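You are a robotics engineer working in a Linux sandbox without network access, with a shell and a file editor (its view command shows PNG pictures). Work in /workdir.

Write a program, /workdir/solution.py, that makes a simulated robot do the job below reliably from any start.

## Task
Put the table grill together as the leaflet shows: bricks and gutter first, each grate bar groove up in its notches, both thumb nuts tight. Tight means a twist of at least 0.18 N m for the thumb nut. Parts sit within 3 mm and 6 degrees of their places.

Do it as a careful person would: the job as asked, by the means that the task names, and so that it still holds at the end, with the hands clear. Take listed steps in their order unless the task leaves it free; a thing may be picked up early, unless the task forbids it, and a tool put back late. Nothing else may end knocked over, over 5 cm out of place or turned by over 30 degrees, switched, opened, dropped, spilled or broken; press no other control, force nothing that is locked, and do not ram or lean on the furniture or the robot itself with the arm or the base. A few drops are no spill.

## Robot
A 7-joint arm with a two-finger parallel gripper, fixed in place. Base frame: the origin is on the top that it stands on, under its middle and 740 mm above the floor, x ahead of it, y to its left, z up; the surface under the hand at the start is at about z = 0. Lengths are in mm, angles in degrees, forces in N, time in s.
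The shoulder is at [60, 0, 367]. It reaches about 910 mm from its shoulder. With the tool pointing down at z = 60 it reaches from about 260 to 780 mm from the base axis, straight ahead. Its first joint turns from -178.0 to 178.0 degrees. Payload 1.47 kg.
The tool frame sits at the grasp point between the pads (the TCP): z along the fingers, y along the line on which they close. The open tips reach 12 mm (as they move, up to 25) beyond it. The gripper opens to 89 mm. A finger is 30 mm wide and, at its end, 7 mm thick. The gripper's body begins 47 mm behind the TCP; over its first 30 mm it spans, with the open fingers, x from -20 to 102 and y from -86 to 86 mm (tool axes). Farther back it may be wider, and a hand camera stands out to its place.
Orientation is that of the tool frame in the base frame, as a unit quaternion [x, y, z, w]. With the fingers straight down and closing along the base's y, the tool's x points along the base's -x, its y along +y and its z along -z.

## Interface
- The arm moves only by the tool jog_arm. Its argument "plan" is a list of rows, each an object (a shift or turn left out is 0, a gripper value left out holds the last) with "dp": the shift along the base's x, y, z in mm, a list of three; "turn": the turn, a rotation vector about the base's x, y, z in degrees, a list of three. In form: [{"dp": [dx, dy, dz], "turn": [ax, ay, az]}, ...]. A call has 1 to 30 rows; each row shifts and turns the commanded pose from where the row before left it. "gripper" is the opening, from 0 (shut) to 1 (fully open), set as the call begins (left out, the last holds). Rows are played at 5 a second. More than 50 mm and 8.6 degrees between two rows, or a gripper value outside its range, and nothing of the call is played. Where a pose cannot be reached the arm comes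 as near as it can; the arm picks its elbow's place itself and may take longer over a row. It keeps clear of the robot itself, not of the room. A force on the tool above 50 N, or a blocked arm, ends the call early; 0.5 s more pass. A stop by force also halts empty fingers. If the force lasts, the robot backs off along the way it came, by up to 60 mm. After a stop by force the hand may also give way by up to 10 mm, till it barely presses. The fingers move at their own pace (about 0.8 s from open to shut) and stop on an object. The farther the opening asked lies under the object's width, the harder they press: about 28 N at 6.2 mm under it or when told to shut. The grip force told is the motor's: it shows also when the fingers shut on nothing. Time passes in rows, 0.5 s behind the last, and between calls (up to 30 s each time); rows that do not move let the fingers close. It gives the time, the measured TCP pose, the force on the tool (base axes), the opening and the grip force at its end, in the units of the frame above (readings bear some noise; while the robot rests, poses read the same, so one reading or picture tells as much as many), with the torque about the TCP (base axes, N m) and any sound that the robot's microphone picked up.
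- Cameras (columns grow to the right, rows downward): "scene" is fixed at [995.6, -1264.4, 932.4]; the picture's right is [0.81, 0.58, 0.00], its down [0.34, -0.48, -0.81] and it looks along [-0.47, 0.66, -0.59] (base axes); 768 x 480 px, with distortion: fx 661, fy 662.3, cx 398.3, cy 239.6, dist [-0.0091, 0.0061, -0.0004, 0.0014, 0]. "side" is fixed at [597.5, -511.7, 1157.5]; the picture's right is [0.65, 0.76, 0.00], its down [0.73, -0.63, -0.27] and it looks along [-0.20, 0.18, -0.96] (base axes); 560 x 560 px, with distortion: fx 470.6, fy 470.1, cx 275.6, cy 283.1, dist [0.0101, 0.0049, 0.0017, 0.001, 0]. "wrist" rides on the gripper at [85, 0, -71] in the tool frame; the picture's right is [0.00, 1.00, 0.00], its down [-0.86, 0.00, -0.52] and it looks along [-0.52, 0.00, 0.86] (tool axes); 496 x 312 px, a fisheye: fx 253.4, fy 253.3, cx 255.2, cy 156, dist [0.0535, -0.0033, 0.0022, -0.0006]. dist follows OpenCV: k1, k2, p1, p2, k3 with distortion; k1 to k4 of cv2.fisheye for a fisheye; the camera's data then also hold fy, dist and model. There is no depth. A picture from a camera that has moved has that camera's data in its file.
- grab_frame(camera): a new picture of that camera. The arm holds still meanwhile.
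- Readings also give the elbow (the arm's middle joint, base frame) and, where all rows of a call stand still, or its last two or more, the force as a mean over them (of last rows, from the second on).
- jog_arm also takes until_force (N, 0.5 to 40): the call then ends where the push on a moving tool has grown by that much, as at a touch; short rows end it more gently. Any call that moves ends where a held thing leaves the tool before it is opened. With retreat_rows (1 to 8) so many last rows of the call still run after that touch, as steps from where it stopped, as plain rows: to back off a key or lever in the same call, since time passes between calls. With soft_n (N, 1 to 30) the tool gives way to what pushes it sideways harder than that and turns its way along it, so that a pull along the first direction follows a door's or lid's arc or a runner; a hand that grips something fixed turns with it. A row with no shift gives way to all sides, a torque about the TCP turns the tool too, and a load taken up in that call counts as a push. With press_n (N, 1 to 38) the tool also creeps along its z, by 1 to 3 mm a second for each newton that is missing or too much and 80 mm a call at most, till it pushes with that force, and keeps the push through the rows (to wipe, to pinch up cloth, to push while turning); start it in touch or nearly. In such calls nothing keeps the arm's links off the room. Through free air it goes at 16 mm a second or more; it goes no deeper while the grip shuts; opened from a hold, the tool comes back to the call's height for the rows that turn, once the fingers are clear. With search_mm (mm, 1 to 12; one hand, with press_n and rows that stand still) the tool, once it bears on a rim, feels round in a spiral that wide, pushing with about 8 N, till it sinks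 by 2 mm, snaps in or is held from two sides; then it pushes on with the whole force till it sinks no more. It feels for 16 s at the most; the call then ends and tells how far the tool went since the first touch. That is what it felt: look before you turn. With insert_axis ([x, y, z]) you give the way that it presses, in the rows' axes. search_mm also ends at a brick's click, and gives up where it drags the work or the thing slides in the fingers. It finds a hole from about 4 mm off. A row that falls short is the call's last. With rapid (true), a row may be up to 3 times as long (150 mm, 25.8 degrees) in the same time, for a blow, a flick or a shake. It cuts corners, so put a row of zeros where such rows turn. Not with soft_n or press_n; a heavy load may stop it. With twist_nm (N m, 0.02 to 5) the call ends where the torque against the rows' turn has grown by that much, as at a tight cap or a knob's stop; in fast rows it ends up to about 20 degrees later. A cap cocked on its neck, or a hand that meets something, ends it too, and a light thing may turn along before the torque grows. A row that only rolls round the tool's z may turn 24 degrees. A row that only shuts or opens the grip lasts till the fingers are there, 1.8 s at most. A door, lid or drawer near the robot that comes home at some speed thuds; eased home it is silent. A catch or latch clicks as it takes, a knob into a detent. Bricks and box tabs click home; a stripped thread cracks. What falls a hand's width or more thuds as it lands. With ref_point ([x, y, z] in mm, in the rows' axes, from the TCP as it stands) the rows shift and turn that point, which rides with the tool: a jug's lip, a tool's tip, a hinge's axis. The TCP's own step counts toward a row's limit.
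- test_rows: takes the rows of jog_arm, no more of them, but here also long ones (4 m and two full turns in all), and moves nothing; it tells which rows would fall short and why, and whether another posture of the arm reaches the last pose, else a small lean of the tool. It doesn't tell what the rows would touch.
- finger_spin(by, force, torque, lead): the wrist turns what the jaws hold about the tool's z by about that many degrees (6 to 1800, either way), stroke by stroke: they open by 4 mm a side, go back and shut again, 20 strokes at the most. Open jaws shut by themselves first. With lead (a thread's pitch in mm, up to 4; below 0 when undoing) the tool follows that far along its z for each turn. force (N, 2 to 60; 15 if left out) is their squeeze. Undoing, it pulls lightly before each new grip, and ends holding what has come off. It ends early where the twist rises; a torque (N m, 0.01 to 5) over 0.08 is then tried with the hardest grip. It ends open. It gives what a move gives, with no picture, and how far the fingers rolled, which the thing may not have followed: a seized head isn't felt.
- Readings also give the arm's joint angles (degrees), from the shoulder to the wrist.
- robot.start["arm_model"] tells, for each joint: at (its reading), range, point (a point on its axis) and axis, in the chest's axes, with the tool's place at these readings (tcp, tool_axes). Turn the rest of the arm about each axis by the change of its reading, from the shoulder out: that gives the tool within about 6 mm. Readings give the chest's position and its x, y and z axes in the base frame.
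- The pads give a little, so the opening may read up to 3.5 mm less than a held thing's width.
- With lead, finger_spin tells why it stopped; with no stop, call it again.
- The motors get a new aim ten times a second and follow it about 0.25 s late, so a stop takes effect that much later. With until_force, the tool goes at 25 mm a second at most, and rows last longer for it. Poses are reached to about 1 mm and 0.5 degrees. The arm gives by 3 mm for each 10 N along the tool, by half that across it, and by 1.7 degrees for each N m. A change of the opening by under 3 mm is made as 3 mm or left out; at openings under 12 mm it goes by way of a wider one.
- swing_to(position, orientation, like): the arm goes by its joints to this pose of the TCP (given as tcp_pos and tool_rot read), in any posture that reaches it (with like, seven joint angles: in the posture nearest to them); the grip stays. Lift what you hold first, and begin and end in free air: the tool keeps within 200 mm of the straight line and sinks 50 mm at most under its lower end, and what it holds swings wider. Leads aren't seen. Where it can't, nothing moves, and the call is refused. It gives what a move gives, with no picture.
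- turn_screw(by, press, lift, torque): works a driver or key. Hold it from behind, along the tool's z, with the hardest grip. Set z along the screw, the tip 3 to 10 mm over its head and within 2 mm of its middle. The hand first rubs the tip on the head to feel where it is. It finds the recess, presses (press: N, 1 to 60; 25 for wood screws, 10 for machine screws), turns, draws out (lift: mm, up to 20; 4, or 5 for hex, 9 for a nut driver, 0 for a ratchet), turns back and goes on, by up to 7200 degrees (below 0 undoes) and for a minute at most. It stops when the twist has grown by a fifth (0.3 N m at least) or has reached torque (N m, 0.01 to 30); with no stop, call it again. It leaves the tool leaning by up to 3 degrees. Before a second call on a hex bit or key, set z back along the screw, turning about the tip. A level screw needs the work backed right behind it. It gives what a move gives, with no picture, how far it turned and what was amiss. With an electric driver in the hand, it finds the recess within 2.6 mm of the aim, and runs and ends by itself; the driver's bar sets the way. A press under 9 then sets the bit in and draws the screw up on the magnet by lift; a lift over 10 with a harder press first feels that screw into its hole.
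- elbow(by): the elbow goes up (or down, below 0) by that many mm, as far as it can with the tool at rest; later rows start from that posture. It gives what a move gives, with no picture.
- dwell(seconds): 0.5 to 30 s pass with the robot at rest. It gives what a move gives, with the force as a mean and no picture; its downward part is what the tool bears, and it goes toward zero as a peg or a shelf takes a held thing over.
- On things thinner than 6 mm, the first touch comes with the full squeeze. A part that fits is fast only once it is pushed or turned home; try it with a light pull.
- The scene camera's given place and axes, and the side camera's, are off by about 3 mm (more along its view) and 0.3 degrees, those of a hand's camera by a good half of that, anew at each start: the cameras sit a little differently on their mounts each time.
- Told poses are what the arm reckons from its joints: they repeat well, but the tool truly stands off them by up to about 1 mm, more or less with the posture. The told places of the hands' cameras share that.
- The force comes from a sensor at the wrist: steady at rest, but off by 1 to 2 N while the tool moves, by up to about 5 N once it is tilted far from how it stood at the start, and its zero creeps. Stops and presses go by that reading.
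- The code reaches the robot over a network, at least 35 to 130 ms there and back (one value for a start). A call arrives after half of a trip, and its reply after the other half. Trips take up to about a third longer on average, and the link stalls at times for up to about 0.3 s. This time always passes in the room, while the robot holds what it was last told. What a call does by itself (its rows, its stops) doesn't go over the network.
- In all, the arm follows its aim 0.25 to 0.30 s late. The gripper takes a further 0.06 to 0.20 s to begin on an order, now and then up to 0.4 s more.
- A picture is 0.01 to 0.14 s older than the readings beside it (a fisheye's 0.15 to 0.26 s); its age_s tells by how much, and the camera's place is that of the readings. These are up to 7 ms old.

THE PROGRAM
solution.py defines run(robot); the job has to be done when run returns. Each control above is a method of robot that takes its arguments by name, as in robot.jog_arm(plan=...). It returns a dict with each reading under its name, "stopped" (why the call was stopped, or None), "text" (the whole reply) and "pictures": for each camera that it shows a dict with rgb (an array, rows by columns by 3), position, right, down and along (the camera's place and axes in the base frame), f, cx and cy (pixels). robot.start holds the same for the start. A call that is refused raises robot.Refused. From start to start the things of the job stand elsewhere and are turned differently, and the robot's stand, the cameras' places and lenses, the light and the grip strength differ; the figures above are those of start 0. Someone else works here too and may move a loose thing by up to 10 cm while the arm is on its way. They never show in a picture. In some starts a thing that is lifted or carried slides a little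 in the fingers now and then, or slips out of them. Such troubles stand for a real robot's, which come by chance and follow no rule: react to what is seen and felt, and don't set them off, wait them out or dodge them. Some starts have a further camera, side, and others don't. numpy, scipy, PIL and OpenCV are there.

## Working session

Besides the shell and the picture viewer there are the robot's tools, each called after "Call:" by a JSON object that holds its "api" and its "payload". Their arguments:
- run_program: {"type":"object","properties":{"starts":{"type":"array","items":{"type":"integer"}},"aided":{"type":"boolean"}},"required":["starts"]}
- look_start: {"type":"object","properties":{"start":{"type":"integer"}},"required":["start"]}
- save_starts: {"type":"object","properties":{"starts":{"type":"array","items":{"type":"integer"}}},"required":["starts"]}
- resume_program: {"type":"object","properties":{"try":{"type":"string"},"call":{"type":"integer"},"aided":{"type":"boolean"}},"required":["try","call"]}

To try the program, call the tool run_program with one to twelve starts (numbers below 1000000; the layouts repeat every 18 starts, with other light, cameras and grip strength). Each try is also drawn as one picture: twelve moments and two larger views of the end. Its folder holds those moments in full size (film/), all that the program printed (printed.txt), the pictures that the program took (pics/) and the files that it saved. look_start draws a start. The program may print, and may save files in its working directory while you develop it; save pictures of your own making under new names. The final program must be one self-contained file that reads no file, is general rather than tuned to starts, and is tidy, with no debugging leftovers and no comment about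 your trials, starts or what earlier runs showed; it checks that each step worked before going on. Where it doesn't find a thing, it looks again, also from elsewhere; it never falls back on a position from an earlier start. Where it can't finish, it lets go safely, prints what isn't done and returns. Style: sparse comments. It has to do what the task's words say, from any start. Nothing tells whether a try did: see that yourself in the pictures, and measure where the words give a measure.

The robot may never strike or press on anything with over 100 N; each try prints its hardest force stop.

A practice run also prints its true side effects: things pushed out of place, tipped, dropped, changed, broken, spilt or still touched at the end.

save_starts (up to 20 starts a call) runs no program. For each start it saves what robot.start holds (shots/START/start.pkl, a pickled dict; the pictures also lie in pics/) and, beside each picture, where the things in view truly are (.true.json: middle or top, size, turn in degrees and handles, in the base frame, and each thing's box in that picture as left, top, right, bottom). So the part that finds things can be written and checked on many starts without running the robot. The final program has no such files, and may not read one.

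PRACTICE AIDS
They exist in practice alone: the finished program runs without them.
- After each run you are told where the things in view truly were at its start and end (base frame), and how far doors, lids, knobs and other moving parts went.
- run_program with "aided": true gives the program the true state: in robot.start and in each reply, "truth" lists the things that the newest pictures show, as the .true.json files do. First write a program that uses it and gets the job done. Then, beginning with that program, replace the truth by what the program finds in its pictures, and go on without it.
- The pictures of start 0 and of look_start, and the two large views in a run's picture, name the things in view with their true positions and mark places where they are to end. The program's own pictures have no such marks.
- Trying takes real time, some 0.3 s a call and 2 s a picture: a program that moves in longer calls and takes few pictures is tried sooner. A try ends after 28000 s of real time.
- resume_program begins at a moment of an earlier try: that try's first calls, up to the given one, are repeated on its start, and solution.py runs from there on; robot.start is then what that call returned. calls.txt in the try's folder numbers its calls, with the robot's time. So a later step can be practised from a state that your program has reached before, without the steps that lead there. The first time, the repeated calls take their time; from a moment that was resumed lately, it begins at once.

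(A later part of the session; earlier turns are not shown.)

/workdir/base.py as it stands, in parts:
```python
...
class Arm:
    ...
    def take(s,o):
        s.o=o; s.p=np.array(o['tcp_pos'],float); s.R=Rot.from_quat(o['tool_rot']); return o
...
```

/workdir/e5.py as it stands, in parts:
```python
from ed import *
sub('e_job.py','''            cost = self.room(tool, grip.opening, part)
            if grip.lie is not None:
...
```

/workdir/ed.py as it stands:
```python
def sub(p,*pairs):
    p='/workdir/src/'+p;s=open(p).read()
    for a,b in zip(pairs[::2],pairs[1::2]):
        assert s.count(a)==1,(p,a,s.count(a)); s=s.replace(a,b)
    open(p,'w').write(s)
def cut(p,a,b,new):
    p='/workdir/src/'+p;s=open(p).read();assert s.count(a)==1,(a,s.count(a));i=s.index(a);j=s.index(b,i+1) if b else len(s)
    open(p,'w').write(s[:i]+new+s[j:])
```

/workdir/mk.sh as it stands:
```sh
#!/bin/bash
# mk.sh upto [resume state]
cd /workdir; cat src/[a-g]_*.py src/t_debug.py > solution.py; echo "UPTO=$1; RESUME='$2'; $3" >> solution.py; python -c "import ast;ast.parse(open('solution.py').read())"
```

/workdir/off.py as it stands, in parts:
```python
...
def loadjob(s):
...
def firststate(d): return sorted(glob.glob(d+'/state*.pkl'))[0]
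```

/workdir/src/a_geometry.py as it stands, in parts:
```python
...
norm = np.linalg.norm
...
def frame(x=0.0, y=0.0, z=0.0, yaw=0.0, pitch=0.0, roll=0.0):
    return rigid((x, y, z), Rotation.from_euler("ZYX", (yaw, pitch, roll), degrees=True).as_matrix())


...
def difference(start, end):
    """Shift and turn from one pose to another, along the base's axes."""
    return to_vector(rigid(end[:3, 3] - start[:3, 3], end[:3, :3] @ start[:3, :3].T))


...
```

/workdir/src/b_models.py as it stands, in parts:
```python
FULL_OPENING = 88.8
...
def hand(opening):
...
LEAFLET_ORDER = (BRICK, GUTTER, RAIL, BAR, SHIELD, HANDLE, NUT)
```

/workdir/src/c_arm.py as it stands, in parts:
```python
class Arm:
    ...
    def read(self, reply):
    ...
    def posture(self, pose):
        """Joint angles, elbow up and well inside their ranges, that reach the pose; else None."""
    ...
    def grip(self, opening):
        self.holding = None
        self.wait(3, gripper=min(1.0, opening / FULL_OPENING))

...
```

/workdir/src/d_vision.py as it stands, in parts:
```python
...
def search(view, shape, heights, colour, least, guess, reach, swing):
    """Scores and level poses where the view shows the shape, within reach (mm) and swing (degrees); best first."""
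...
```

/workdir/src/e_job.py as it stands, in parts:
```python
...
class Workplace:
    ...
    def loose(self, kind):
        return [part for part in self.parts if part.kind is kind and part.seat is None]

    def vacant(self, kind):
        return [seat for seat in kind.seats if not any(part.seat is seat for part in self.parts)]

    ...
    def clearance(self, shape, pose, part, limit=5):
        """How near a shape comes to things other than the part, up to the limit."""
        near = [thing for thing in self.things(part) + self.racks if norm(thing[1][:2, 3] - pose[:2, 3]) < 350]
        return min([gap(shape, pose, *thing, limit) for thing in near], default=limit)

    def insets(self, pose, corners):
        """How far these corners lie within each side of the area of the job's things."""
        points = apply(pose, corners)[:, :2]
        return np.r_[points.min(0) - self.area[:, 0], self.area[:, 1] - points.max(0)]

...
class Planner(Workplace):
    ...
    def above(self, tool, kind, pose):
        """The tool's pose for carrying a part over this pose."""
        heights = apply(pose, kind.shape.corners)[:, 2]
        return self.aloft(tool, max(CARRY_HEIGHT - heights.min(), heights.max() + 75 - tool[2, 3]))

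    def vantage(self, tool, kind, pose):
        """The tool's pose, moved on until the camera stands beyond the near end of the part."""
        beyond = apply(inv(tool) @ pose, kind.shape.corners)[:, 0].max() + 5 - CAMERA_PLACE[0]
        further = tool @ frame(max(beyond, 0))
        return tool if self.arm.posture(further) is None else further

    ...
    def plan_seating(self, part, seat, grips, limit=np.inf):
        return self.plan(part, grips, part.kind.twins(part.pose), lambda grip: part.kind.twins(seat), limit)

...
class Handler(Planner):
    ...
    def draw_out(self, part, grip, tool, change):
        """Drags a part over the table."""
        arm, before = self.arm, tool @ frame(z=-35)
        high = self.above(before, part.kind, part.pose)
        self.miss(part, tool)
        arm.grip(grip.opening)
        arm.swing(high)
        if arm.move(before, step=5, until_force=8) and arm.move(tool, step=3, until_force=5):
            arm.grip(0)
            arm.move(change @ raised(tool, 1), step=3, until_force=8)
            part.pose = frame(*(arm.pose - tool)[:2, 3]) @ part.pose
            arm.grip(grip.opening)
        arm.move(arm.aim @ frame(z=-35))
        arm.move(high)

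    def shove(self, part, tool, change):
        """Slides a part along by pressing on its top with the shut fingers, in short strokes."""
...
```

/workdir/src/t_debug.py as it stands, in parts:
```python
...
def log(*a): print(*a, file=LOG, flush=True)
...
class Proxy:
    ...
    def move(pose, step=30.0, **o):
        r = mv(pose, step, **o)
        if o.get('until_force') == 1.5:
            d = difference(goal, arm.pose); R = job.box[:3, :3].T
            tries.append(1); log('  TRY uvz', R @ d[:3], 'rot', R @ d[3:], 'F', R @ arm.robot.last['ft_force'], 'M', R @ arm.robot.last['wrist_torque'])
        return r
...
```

View /workdir/v/a.png

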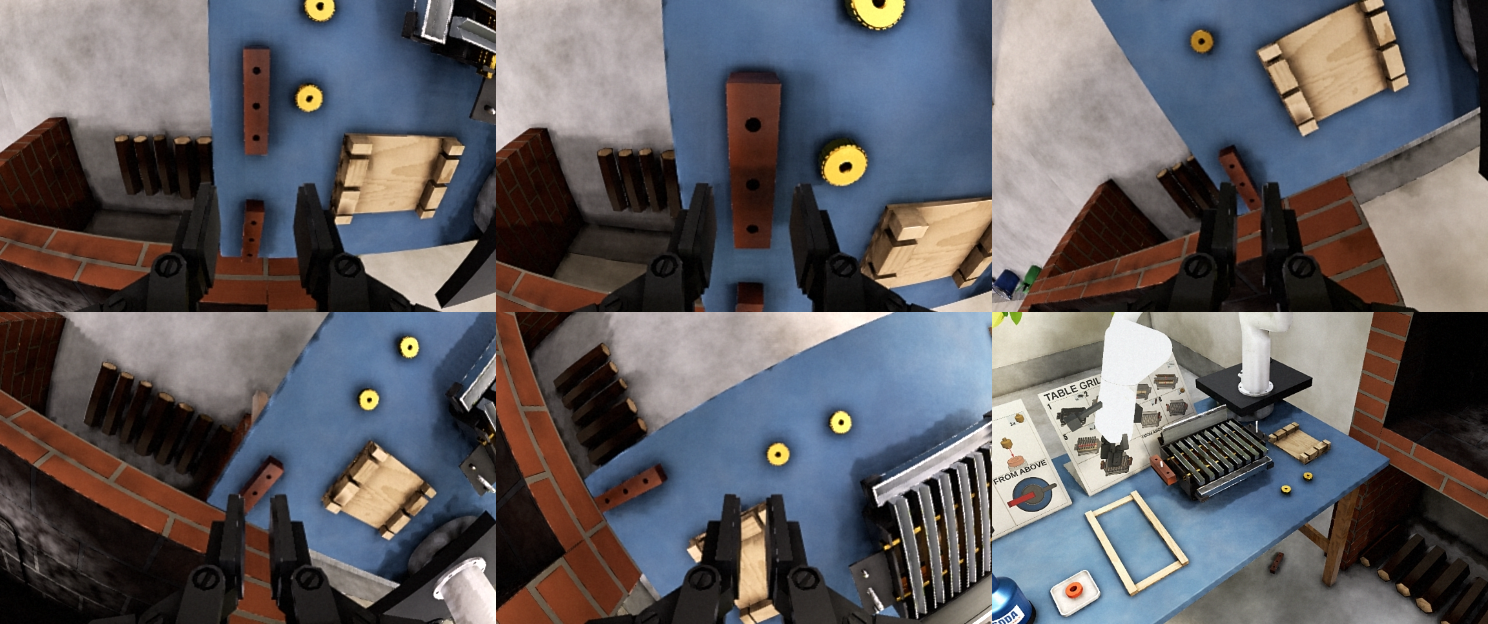

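```bash
cd /workdir; cat src/a_geometry.py; cat reg.py
```

```text
"""Assembles the table grill, guided by the wrist camera and the wrist's force sensor."""
import contextlib
import copy
import functools
import itertools
from dataclasses import dataclass
from typing import Callable

import cv2
import numpy as np
from scipy.spatial.transform import Rotation

inv = np.linalg.inv
norm = np.linalg.norm
CORNERS = np.array(list(itertools.product((-1, 1), repeat=3)))


class Trouble(Exception):
    """A step cannot be done."""


class Lost(Trouble):
    """The held part has left the fingers."""


class UpsideDown(Trouble):
    """The held nut has missed its thread."""


class Barred(Trouble):
    """The arm has no way to a pose."""


# Poses are 4 x 4 matrices, in mm and degrees.

def rigid(position, rotation):
    pose = np.tile(np.eye(4), np.shape(rotation)[:-2] + (1, 1))
    pose[..., :3, :3], pose[..., :3, 3] = rotation, position
    return pose


def frame(x=0.0, y=0.0, z=0.0, yaw=0.0, pitch=0.0, roll=0.0):
    return rigid((x, y, z), Rotation.from_euler("ZYX", (yaw, pitch, roll), degrees=True).as_matrix())


def downward(x, y, z, yaw, pitch=0.0, roll=0.0):
    """Tool pose with its camera side toward yaw; pitch swings the fingers to that side."""
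    return frame(x, y, z, yaw, roll=180) @ frame(pitch=pitch, roll=roll)


def from_vector(vector):
    return rigid(vector[..., :3], Rotation.from_rotvec(vector[..., 3:], degrees=True).as_matrix())


def to_vector(pose):
    return np.r_[pose[:3, 3], Rotation.from_matrix(pose[:3, :3]).as_rotvec(degrees=True)]


def difference(start, end):
    """Shift and turn from one pose to another, along the base's axes."""
    return to_vector(rigid(end[:3, 3] - start[:3, 3], end[:3, :3] @ start[:3, :3].T))


def apply(pose, points):
    return np.asarray(points, float) @ pose[:3, :3].T + pose[:3, 3]


def raised(pose, height):
    return frame(z=height) @ pose


def shift(length, bearing):
    return frame(*apply(frame(yaw=bearing), (length, 0, 0)))


def heading(pose):
    return np.degrees(np.arctan2(pose[1, 0], pose[0, 0]))


def tilt(pose):
    return np.degrees(np.arccos(np.clip(pose[2, 2], -1, 1)))


def unit(vectors):
    return vectors / (norm(vectors, axis=-1, keepdims=True) + 1e-9)


def wrap(angle):
    return (angle + 180) % 360 - 180


def cuboids(*rows, mirror=""):
    """Cuboids from rows (x0, x1, y0, y1, z0, z1), with their mirror images in the named axes."""
    boxes = np.array(rows, float).reshape(-1, 3, 2)
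    for axis in map("xyz".index, mirror):
        images = boxes.copy()
        images[:, axis] = -boxes[:, axis, ::-1]
        boxes = np.unique(np.vstack([boxes, images]), axis=0)
    return boxes


def distance(points, boxes):
    """Signed distance of each point from a union of cuboids."""
    out = np.abs(points[:, None] - boxes.mean(2)) - np.diff(boxes)[..., 0] / 2
    return (norm(np.maximum(out, 0), axis=2) + np.minimum(out.max(2), 0)).min(1)


def blocked(points, eye, boxes):
    """Which points are hidden from the eye by the cuboids."""
    rays = eye - points
    rays[np.abs(rays) < 1e-6] = 1e-6
    cuts = (boxes + (0.06, -0.06) - points[:, None, :, None]) / rays[:, None, :, None]
    enter, leave = cuts.min(3).max(2), cuts.max(3).min(2)
    return ((leave > enter) & (leave > 0) & (enter < 1)).any(1)


def line(start, end, step=2.5):
    """Rows of (point, direction) along a straight edge."""
    start, span = np.array(start, float), np.subtract(end, start)
    count = max(2, round(norm(span) / step))
    points = start + span * (np.arange(count)[:, None] + 0.5) / count
    return np.c_[points, np.tile(span / norm(span), (count, 1))]


def circle(x, z, radius, count):
    angles = np.linspace(0, 2 * np.pi, count, endpoint=False)
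    cos, sin, zero = np.cos(angles), np.sin(angles), np.zeros(count)
    return np.c_[x + radius * cos, radius * sin, z + zero, -sin, cos, zero]


def outline(boxes, step=2.5):
    """Rows of (point, direction) along the convex edges of a union of cuboids."""
    rows = []
    for box, axis, (i, j) in itertools.product(boxes, range(3), itertools.product((0, 1), repeat=2)):
        if box[axis, 1] - box[axis, 0] < 5:
            continue
        b, c = (axis + 1) % 3, (axis + 2) % 3
        ends = np.zeros((2, 3))
        ends[:, axis], ends[:, b], ends[:, c] = box[axis], box[b, i], box[c, j]
        edge = line(*ends, step)
        around = [p * np.eye(3)[b] + q * np.eye(3)[c] for p in (-0.1, 0.1) for q in (-0.1, 0.1)]
        filled = sum(distance(edge[:, :3] + shift, boxes) < 0 for shift in around)
        rows.append(edge[filled == 1])
    return np.vstack(rows)


class Shape:
    """A solid of cuboids and the edges that pictures show of it; `core` is what hides those."""

    def __init__(self, solid, edges=None, core=None):
        self.solid = solid
        self.core = solid if core is None else core
        self.edges = edges
        self.footprint = (self.core if self.core.any() else solid) * [[1], [1], [0]] + [[0, 0], [0, 0], [-99, 99]]
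        self.skin = np.vstack([outline(solid, 5)[:, :3], solid.mean(2)])
        self.bounds = np.stack([solid[:, :, 0].min(0), solid[:, :, 1].max(0)], 1)[None]
        self.corners = np.array(list(itertools.product(*self.bounds[0])))

    def showing(self, edges):
        other = copy.copy(self)
        other.edges = edges
        return other

    def bottom(self, pose):
        return apply(pose, self.skin)[:, 2].min()

    def cover(self):
        """Points that lie within the shape as seen from above, and points just around it."""
        x, y = np.meshgrid(*(np.arange(low - 10, high + 10.1, 2) for low, high in self.bounds[0, :2]))
        points = np.c_[x.ravel(), y.ravel(), np.zeros(x.size)]
        depth = distance(points, self.footprint)
        return points[depth < -0.9], points[(depth > 3.9) & (depth < 10)]


def gap(shape, pose, other, other_pose, limit=15.0):
    """Distance between two shapes, up to the limit."""
    least = limit
    for a, b, between in ((shape, other, inv(other_pose) @ pose), (other, shape, inv(pose) @ other_pose)):
        points = apply(between, a.skin)
        points = points[distance(points, b.bounds) < limit]
        if len(points):
            least = min(least, distance(points, b.solid).min())
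    return least
"""offline plans of the ordinary job for each layout"""
import os
os.environ['OMP_NUM_THREADS']=os.environ['OPENBLAS_NUM_THREADS']='1'
exec(open('/workdir/off.py').read())
def one(L):
    for d in sorted(glob.glob('/workdir/runs/0[34]*'),reverse=True):
        if int(d.split('start')[1])%18==L and os.path.exists(d+'/log.txt') and re.search(r'PREPARED.*\[0, 0, 0, 0, 0, 0, 0\]',open(d+'/log.txt').read()): break
    else: return f'{L} no state'
    job=loadjob(firststate(d));arm=job.arm;out=[];ko=arm.keep_out
    looks=''.join('x' if arm.posture(downward(*(job.box[:2,3]+(x,y)),305,yaw,pitch)@inv(frame(*CAMERA_PLACE))) is None else '.' for (x,y,yaw,pitch) in [l[0] for l in LOOKOUTS]+[np.add(l[0],(-40,-30,0,0)) for l in LOOKOUTS]+list(FURTHER_LOOKOUTS))
    for kind in LEAFLET_ORDER:
        while job.vacant(kind):
            seat=job.vacant(kind)[0];part=max(job.loose(kind),key=lambda e:norm(e.pose[:2,3]))
            if kind.tugs and not job.is_free(part,part.pose,kind.grips):
                tug=job.plan_tug(part)
                if tug:
                    J=[arm.posture(p) for p in (tug[1],tug[2]@tug[1])];part.pose=tug[2]@part.pose
                    out.append(f'tug-{kind.name[-3:]}'+''.join('(None)' if j is None else f'({j[6]:.0f},{distance(arm.spine(j),ko).min():.0f})' for j in J))
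                else: out.append(f'NOTUG-{kind.name[-3:]}')
            plan=job.plan_seating(part,seat,kind.grips)
            if plan is None: out.append('NONE-'+kind.name)
            else:
                tool=plan.take@plan.grip.pose;J=[arm.posture(p) for p in (tool,job.above(tool,kind,plan.take))];m=min(distance(arm.spine(j),ko).min() for j in J)
                if m<75 or kind.grips.index(plan.grip)>1 and kind is not BAR: out.append(f'{kind.name[-3:]}{kind.grips.index(plan.grip)}({J[0][6]:.0f},{m:.0f})')
                arm.joints=job.posture_above(job.box@plan.goal@inv(plan.grip.held),kind,job.box@plan.goal)
            part.seat=seat
    return f'{L} {looks} '+' '.join(out)
import re
from multiprocessing import Pool
with Pool(2) as p: print(*p.map(one,range(18),1),sep='\n')
```

```bash
cd /workdir; awk '/^FELL 784/,/^FELL 957/' runs/045_start61/log.txt | grep -v "settle\|discover\|grab\|LOOK" | cut -c1-190 | sed -n 1,95p | awk 'NR>40'
```

```text
    #821 t=1212.8 jog_arm 3 {'gripper': np.float64(0.3603603603603604)} p=[472.0, -285.0, 39.7] w=32.4/0.1 F=[0.7, 0.0, 0.4] M=[-0.01, 0.07, 0.0] 
    #822 t=1214.0 jog_arm 3 {} p=[471.6, -284.5, 68.9] w=32.4/0.2 F=[0.2, -0.1, 0.5] M=[0.01, 0.01, -0.01] 
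    #823 t=1215.5 jog_arm 5 {} p=[471.7, -284.1, 192.3] w=32.4/0.0 F=[0.4, -0.3, 1.0] M=[0.06, 0.05, 0.0] 
PUT BACK
TRANSFER True [ 472.4 -284.1    7.8] h -119 tilt 180 y_z 0.00
    #824 t=1217.1 jog_arm 3 {'gripper': 0.13513513513513514} p=[472.0, -284.3, 192.7] w=12.5/0.0 F=[0.4, -0.4, 0.6] M=[0.06, 0.04, 0.0] 
    #825 t=1218.5 swing_to 0 {} p=[398.7, -179.1, 204.4] w=12.5/0.1 F=[0.6, 0.1, 1.0] M=[0.02, 0.01, -0.04] J=[-21  -2   2 142 -27  47 120] 
    #826 t=1219.5 jog_arm 2 {} p=[399.2, -178.9, 204.4] w=12.5/0.0 F=[0.7, -0.2, 1.1] M=[0.06, 0.02, -0.04] 
    #828 t=1221.4 swing_to 0 {} p=[599.6, -292.0, 203.7] w=12.5/0.1 F=[0.7, -0.2, 1.2] M=[0.08, 0.03, -0.04] J=[-22  37   0  86 -23  61 109] 
    #829 t=1222.4 jog_arm 2 {} p=[599.8, -291.9, 204.0] w=12.5/0.0 F=[0.3, -0.1, 1.1] M=[0.04, -0.03, -0.01] 
    #831 t=1224.0 swing_to 0 {} p=[499.5, -235.3, 204.0] w=12.5/0.0 F=[1.1, -0.1, 0.9] M=[0.05, 0.07, -0.05] J=[-20  17  -1 118 -26  51 116] 
    #832 t=1225.0 jog_arm 2 {} p=[499.7, -235.5, 203.8] w=12.5/0.0 F=[0.8, -0.3, 0.8] M=[0.06, 0.04, -0.04] 
SIGHT grate bar True [827, 830, 833] [ 474.4 -285.8    8. ] h -119 tilt 180 y_z 0.00 true None
SETTLED False False
  plan grate bar None
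  plan grate bar grip 0 take psi -119 give psi -119
    #834 t=1236.8 jog_arm 3 {'gripper': np.float64(0.42792792792792794)} p=[499.7, -235.4, 203.8] w=38.4/0.0 F=[0.9, -0.2, 0.9] M=[0.06, 0.06, -0.04] 
    #835 t=1238.1 swing_to 0 {} p=[478.2, -279.6, 185.8] w=38.4/0.2 F=[0.7, -0.3, 1.2] M=[0.13, -0.07, -0.07] J=[-14  28  -1 112 -52  68 137] 
    #836 t=1244.3 jog_arm 28 {'until_force': 8} p=[489.2, -259.6, 51.8] w=38.4/0.1 F=[0.9, -0.2, 1.0] M=[0.1, -0.04, -0.12] 
    #837 t=1245.2 jog_arm 2 {} p=[489.0, -259.6, 51.9] w=38.4/0.1 F=[0.9, -0.3, 1.0] M=[0.11, -0.04, -0.12] 
  refine grate bar share 0.56 change [-0.   -1.45  0.   -0.   -0.    0.33] at [ 475.68 -286.57   16.  ] -119.61
    #839 t=1246.1 jog_arm 1 {'until_force': 5} p=[489.9, -260.5, 51.8] w=38.4/0.1 F=[1.1, -0.2, 1.2] M=[0.12, -0.04, -0.14] 
    #840 t=1248.7 jog_arm 10 {'until_force': 5} p=[478.8, -281.2, 33.1] w=38.4/0.1 F=[0.9, -0.5, 1.5] M=[0.17, -0.07, -0.13] 
    #841 t=1250.3 jog_arm 3 {'gripper': 0.0} p=[479.8, -280.5, 32.9] w=16.1/22.8 F=[1.0, -0.2, 1.5] M=[0.13, -0.09, -0.11] 
    #842 t=1252.4 jog_arm 8 {'until_force': 9} p=[479.0, -280.2, 72.8] w=16.1/23.2 F=[0.7, -0.5, 0.3] M=[0.17, -0.09, -0.11] 
    #843 t=1257.8 jog_arm 24 {'until_force': 9} p=[477.3, -280.9, 188.1] w=16.1/22.7 F=[1.2, -0.2, 0.3] M=[0.14, -0.03, -0.15] 
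    #844 t=1258.6 jog_arm 1 {} p=[477.3, -280.9, 187.7] w=16.1/23.4 F=[1.1, -0.2, 0.3] M=[0.13, -0.04, -0.14] 
  HELD True
    #845 t=1261.4 swing_to 0 {} p=[490.1, -222.7, 265.3] w=16.1/23.0 F=[0.2, -0.4, -0.2] M=[0.01, 0.09, 0.03] J=[-47  14   3 115  41  68  54] 
    #846 t=1263.0 jog_arm 5 {} p=[490.2, -222.8, 137.5] w=16.1/23.0 F=[0.4, -0.9, -0.5] M=[0.06, 0.11, 0.07] 
    #847 t=1264.7 jog_arm 6 {'until_force': 2} p=[490.3, -222.5, 125.1] w=16.1/22.9 F=[0.1, -0.5, -0.2] M=[-0.02, 0.09, 0.04] 
    #848 t=1271.2 jog_arm 30 {'until_force': 1.5} p=[490.6, -222.7, 102.7] w=16.1/22.7 F=[0.2, -0.1, 0.9] M=[-0.02, 0.08, 0.03] stopped in row 30: the force on the tool changed by as much as
  TRY uvz [-0.18 -0.26  0.53] rot [ 0.04 -0.07  0.04] F [-0.1 -0.2  0.9] M [0.08 0.02 0.03]
  LOWER True 1
    #849 t=1272.4 jog_arm 6 {'until_force': 3} p=[490.7, -222.7, 102.7] w=16.1/23.0 F=[0.5, -0.3, 1.0] M=[0.04, 0.07, 0.05] stopped in row 3: the force on the tool changed by as much as was 
    #850 t=1274.0 jog_arm 3 {'gripper': np.float64(0.42792792792792794)} p=[490.7, -222.7, 102.7] w=38.4/0.0 F=[0.3, -0.6, 0.7] M=[0.05, 0.08, 0.05]  heard=thud
    #851 t=1275.2 jog_arm 3 {} p=[490.5, -222.4, 131.3] w=38.4/0.1 F=[0.2, -0.8, 0.5] M=[0.07, 0.05, 0.05] 
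    #852 t=1276.7 jog_arm 5 {} p=[490.2, -222.0, 265.3] w=38.4/0.1 F=[0.4, 0.0, 0.2] M=[0.02, 0.07, 0.02] 
PUT BACK
TRANSFER True [ 502.5 -200.8   94.9] h 131 tilt 90 y_z 0.00
  plan grate bar grip 2 take psi 61 give psi 91
    #853 t=1278.7 jog_arm 3 {'gripper': np.float64(0.42792792792792794)} p=[490.4, -222.2, 265.0] w=38.4/0.1 F=[0.2, -0.3, 0.4] M=[0.02, 0.06, 0.01] 
    #854 t=1281.6 swing_to 0 {} p=[512.2, -185.2, 264.6] w=38.4/0.0 F=[1.1, -0.2, 1.3] M=[0.1, -0.01, -0.11] J=[ -7  19   0 108 -38  75 -50] 
    #855 t=1288.0 jog_arm 29 {'until_force': 8} p=[520.5, -168.0, 125.5] w=38.4/0.1 F=[1.0, -0.1, 0.9] M=[0.07, 0.01, -0.1] J=[ -5  34   0 108 -41  63 -39] 
    #856 t=1289.0 jog_arm 2 {} p=[520.4, -167.9, 125.6] w=38.4/0.0 F=[1.1, -0.2, 1.0] M=[0.08, 0.02, -0.1] J=[ -5  34   0 108 -41  63 -39] 
  refine grate bar share 0.01 change [ 0.    0.75 -0.   -0.   -0.    0.63] at [ 499.12 -208.07   94.87] -25.12
    #858 t=1289.9 jog_arm 1 {'until_force': 5} p=[520.4, -167.9, 125.6] w=38.4/0.0 F=[0.9, -0.5, 1.2] M=[0.14, -0.02, -0.11] J=[ -5  34  -1 108 -41  63 -38] 
    #859 t=1292.6 jog_arm 11 {'until_force': 5} p=[510.7, -184.5, 102.5] w=38.4/0.1 F=[1.1, -0.1, 0.8] M=[0.06, 0.01, -0.1] 
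    #860 t=1294.2 jog_arm 3 {'gripper': 0.0} p=[510.7, -184.6, 102.4] w=0.0/16.3 F=[1.1, -0.1, 0.8] M=[0.06, 0.01, -0.1] 
    #861 t=1296.0 jog_arm 3 {'gripper': np.float64(0.42792792792792794)} p=[510.7, -184.6, 102.4] w=37.9/0.1 F=[1.0, 0.0, 0.9] M=[0.05, 0.0, -0.09] 
    #862 t=1297.9 jog_arm 7 {} p=[519.9, -167.6, 125.8] w=37.9/0.0 F=[0.5, -0.1, 0.9] M=[0.05, -0.05, -0.06] J=[ -5  34  -1 109 -41  63 -39] 
    #863 t=1299.5 jog_arm 5 {} p=[510.0, -184.8, 266.4] w=37.9/0.1 F=[1.0, -0.6, 1.3] M=[0.15, -0.02, -0.11] 
  HELD False
TRANSFER False [ 507.4 -283.8   12.8] h 91 tilt 0 y_z 0.00
    #864 t=1301.1 jog_arm 3 {'gripper': 0.13513513513513514} p=[510.5, -185.1, 265.4] w=12.0/0.0 F=[0.8, -0.4, 1.1] M=[0.12, -0.03, -0.09] 
```

```bash
cd /workdir; cat > stand.py <<'E'
import re,glob,sys
for f in sorted(glob.glob('runs/0[3-9][0-9]_start*/log.txt')):
    L=open(f).read().split('\n')
    for i,l in enumerate(L):
        m=re.match(r'TRANSFER True \[(.*?)\] h (\S+) tilt (\S+)',l)
        if m and float(m[1].split()[2])>90 and float(m[1].split()[2])<100 and m[3]=='90':
            seg=L[max(0,i-22):i]; j=max(k for k,x in enumerate(seg) if 'HELD True' in x) if any('HELD True' in x for x in seg) else 0
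            thud=any('thud' in x for x in seg[j:])
            tr=[x for x in seg[j:] if 'TRY' in x]
            ws=[re.search(r' w=([\d.]+/[\d.]+)',x)[1] for x in seg[j-3:] if ' w=' in x]
            nxt=next((x[:14] for x in L[i+1:] if x.startswith('TRANSFER')),None)
            before=next((x for x in L[:i][::-1] if x.startswith('SIGHT') or x.startswith('TRANSFER')),'')
            b=re.search(r'tilt (\S+) y_z (\S+)',before)
            sh=next((x.split()[4] for x in L[i+1:] if 'refine grate' in x),None)
            print(f[5:16],re.search(r'#(\d+)',L[i-2])[1],'THUD' if thud else '    ',nxt,b and b.groups(),tr[-1][10:30] if tr else '',ws[0],ws[-4],'share',sh)
E
python stand.py
```

```text
034_start46 688      TRANSFER True  ('93', '-1.00') [-0.02 -0.45  0.8 ]  20.9/27.7 20.9/27.4 share 0.23
039_start54 313      TRANSFER True  ('83', '0.99') [-0.03 -0.03 -0.26]  20.9/27.9 20.4/27.1 share 0.38
039_start54 536      TRANSFER True  ('178', '-0.04') [-0.19  0.07  0.04]  16.1/28.6 16.1/28.1 share 0.27
039_start54 604      TRANSFER True  ('90', '1.00') [ 0.23  0.18 -0.86]  20.9/28.1 20.4/27.8 share 0.23
039_start54 708      TRANSFER True  ('138', '-0.41') [-0.35  0.    0.5 ]  20.9/27.7 20.9/27.7 share 0.08
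039_start54 757      TRANSFER True  ('90', '1.00') [-0.43 -0.78 -0.05]  20.9/27.8 20.9/27.5 share 0.23
039_start55 388      TRANSFER True  ('90', '1.00') [-0.22 -0.12  0.14]  20.8/28.2 20.8/28.4 share 0.15
039_start55 875      TRANSFER True  ('68', '0.84') [ 0.11 -0.1  -0.41]  20.8/27.5 20.8/27.2 share 0.46
039_start56 309      TRANSFER True  ('180', '0.00') [-0.56  0.35 -0.53]  16.1/28.2 16.1/28.2 share 0.37
039_start56 760      TRANSFER True  ('100', '0.98') [-0.21 -0.19  0.27]  16.1/27.9 16.1/27.9 share 0.80
039_start56 828      TRANSFER True  ('90', '-1.00') [-0.07 -0.29  1.02]  20.9/28.4 20.9/27.9 share 0.00
039_start57 278      TRANSFER True  ('90', '-1.00') [-0.07 -0.01  0.71]  20.0/28.2 20.0/28.1 share 0.01
039_start58 693      TRANSFER False ('90', '-1.00') [-0.5  -0.38  0.51]  20.6/28.3 19.2/28.0 share 0.07
039_start58 743      TRANSFER True  ('87', '0.81') [-0.11 -0.46  0.01]  20.6/27.7 20.6/27.8 share 0.01
039_start59 1126      TRANSFER True  ('89', '-0.92') [ 0.1  -0.4   0.43]  20.3/28.1 20.3/28.2 share 0.53
045_start61 852 THUD TRANSFER False ('180', '0.00') [-0.18 -0.26  0.53]  16.1/23.2 16.1/23.0 share 0.01
046_start79 734      TRANSFER False ('90', '-1.00') [-0.25  0.52  1.41]  20.8/28.0 18.9/27.7 share 0.00
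```

```bash
cd /workdir; cat > e.py <<'E'
from ed import *
sub('e_job.py','''    def vantage(self, tool, kind, pose):''','''    def inward(self, part, tool, high):
        """The carrying pose for a part lifted off the table, drawn in from its front edge if the way is free."""
        kind, change = part.kind, frame(min(self.insets(part.pose, part.kind.shape.corners)[2] - 50, 0))
        way = [frame(*step) for step in np.linspace((0, 0, 24), difference(tool, change @ high)[:3], 6)[1:]]
        free = all(min(self.clearance(kind.shape, step @ part.pose, part, 9),
                       self.clearance(hand(FULL_OPENING), step @ tool, part, 9)) > 8 for step in way)
        return change @ high if free and kind.rest == 0 and self.arm.posture(change @ high) is not None else high

    def vantage(self, tool, kind, pose):''',
'''        arm.move(high)
        return taken
''','''        arm.move(self.inward(part, tool, high) if taken and not fallen else high)
        return taken
''')
E
python e.py; cat > inw.py <<'E'
import os
os.environ['OMP_NUM_THREADS']=os.environ['OPENBLAS_NUM_THREADS']='1'
exec(open('/workdir/off.py').read())
import re,time
def one(L):
    for d in sorted(glob.glob('/workdir/runs/0[34]*'),reverse=True):
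        if int(d.split('start')[1])%18==L and os.path.exists(d+'/log.txt') and re.search(r'PREPARED.*\[0, 0, 0, 0, 0, 0, 0\]',open(d+'/log.txt').read()): break
    job=loadjob(firststate(d));arm=job.arm;out=[]
    for kind in LEAFLET_ORDER:
        while job.vacant(kind):
            seat=job.vacant(kind)[0];part=max(job.loose(kind),key=lambda e:norm(e.pose[:2,3]))
            if kind.rest==0:
                plan=job.plan_seating(part,seat,kind.grips)
                if plan:
                    part.pose=plan.take;tool=plan.take@plan.grip.pose;high=job.above(tool,kind,plan.take);t=time.time()
                    out.append('%s %.0f/%.0f'%(kind.name[-3:],job.insets(part.pose,kind.shape.corners)[2],(job.inward(part,tool,high)-high)[0,3]))
            part.seat=seat
    return f'{L} edge-box {job.area[0,1]-job.box[0,3]:.0f} '+' '.join(out)+' t%.2f'%(time.time()-t)
from multiprocessing import Pool
with Pool(2) as p: print(*p.map(one,range(18),1),sep='\n')
E
cat off.py | head -20; python inw.py
```

```text
exec(open('/workdir/dev.py').read().split("if __name__")[0])
def loadjob(s):
    if isinstance(s,str): s=pickle.load(open(s,'rb'))
    job=Job.__new__(Job);arm=job.arm=Arm.__new__(Arm);arm.model,arm.chest=s['model'],s['chest'];arm.aim=arm.pose=s['aim'];arm.barred=[];arm.keep_out=None;arm.joints=arm.posture(s['aim']);job.misses=[]
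    job.correction, job.box, job.area = s['correction'], s['box'], s['area']
    job.parts = [Part(LEAFLET_ORDER[k], p, None if q is None else min(LEAFLET_ORDER[k].seats, key=lambda x: norm(x - q))) for k, p, q in s['parts']]
    if s.get('newracks'): job.racks=[(BAR_RACK if k else RAIL_RACK,p) for k,p in s['racks']]
    else:
        R=[r if isinstance(r,tuple) else (False,r) for r in s['racks']]
        if not any(k for k,_ in R): R+=[(True,p.pose) for p in job.loose(BAR)]
        R=R[:11];job.racks=[]
        for shape,k in ((RAIL_RACK,False),(BAR_RACK,True)):
            P=[p for a,p in R if a==k]
            if P: job.racks.append((shape,frame(*np.mean(P,0)[:2,3],0,heading(P[0]))))
    arm.keep_out=FIREPLACE+job.box[:3,3:]
    return job
def firststate(d): return sorted(glob.glob(d+'/state*.pkl'))[0]
0 edge-box 275 ick 32/-18 ick 0/-50 ick 8/-42 ter 173/0 dle -0/-50 dle 32/-18 nut 15/-35 nut 71/0 t0.02
1 edge-box 259 ick 4/-46 ick 23/-27 ick -0/-50 ter 114/0 dle 0/-50 dle 51/0 nut 25/-25 nut 75/0 t0.02
2 edge-box 284 ick -0/-50 ick 7/-43 ick 14/-36 ter 130/0 dle 1/-49 dle 66/0 nut -5/-55 nut 80/0 t0.03
3 edge-box 296 ick 30/-20 ick -0/-50 ick 47/-3 ter 145/0 dle 5/-45 dle 17/-33 nut 107/0 nut 74/0 t0.02
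4 edge-box 275 ick -0/-50 ick 23/-27 ick 32/-18 ter 112/0 dle 5/-45 dle 4/-46 nut 64/0 nut 71/0 t0.03
5 edge-box 289 ick -0/-50 ick 49/-1 ick 5/-45 ter 156/0 dle 0/-50 dle 28/-22 nut 20/-30 nut 87/0 t0.02
6 edge-box 286 ick 26/-24 ick 13/-37 ick 53/0 ter 142/0 dle -0/-50 dle 35/-15 nut -4/-54 nut 74/0 t0.02
7 edge-box 263 ick 20/-30 ick 19/-31 ick -0/-50 ter 66/0 dle 8/-42 dle 15/-35 nut 74/0 nut 68/0 t0.02
8 edge-box 278 ick 28/-22 ick 36/-14 ick 39/-11 ter 59/0 dle 2/-48 dle -0/-50 nut 51/0 nut 51/0 t0.02
9 edge-box 279 ick 17/-33 ick 48/-2 ick 5/-45 ter 108/0 dle 13/-37 dle -0/-50 nut 1/-49 nut 74/0 t0.03
10 edge-box 261 ick 13/-37 ick 20/-30 ick 6/-44 ter 103/0 dle -0/-50 dle 37/-13 nut 12/-38 nut 67/0 t0.02
11 edge-box 297 ick 32/-18 ick 52/0 ick 15/-35 ter 58/0 dle -0/-50 dle 68/0 nut 60/0 nut 96/0 t0.03
12 edge-box 285 ick 25/-25 ick 20/-30 ick 22/-28 dle 1/-49 dle -0/-50 nut 18/-32 nut 70/0 t0.03
13 edge-box 273 ick 26/-24 ick 2/-48 ick 16/-34 ter 133/0 dle -0/-50 dle 14/-36 nut 30/-20 nut 83/0 t0.02
14 edge-box 273 ick -0/-50 ick 10/-40 ick 32/-18 ter 131/0 dle 1/-49 dle 17/-33 nut 90/0 nut 72/0 t0.02
15 edge-box 297 ick 35/-15 ick -0/-50 ick 53/0 ter 66/0 dle 0/-50 dle 31/-19 nut 97/0 nut 86/0 t0.02
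16 edge-box 292 ick 11/-39 ick 22/-28 ick 6/-44 ter 136/0 dle -0/-50 dle 7/-43 nut 10/-40 nut 81/0 t0.02
17 edge-box 273 ick 0/-50 ick 25/-25 ick -0/-50 ter 105/0 dle 36/-14 dle 31/-19 nut -4/-54 nut 75/0 t0.03
```

```bash
cd /workdir; cat > e.py <<'E'
from ed import *
sub('e_job.py','frame(min(self.insets(part.pose, part.kind.shape.corners)[2] - 50, 0))','frame(min(self.area[0, 1] - 65 - part.pose[0, 3], 0))')
E
python e.py; python inw.py | head -6; ./mk.sh 7 '' ''
```

```text
0 edge-box 275 ick 32/0 ick 0/-25 ick 8/-20 ter 173/0 dle -0/-46 dle 32/-18 nut 15/-32 nut 71/0 t0.03
1 edge-box 259 ick 4/-24 ick 23/-5 ick -0/-27 ter 114/0 dle 0/-43 dle 51/0 nut 25/-22 nut 75/0 t0.03
2 edge-box 284 ick -0/-24 ick 7/-17 ick 14/-9 ter 130/0 dle 1/-36 dle 66/0 nut -5/-52 nut 80/0 t0.03
3 edge-box 296 ick 30/0 ick -0/-28 ick 47/0 ter 145/0 dle 5/-43 dle 17/-8 nut 107/0 nut 74/0 t0.03
4 edge-box 275 ick -0/-27 ick 23/0 ick 32/0 ter 112/0 dle 5/-42 dle 4/-37 nut 64/0 nut 71/0 t0.03
5 edge-box 289 ick -0/-23 ick 49/0 ick 5/-22 ter 156/0 dle 0/-48 dle 28/-2 nut 20/-27 nut 87/0 t0.03
```

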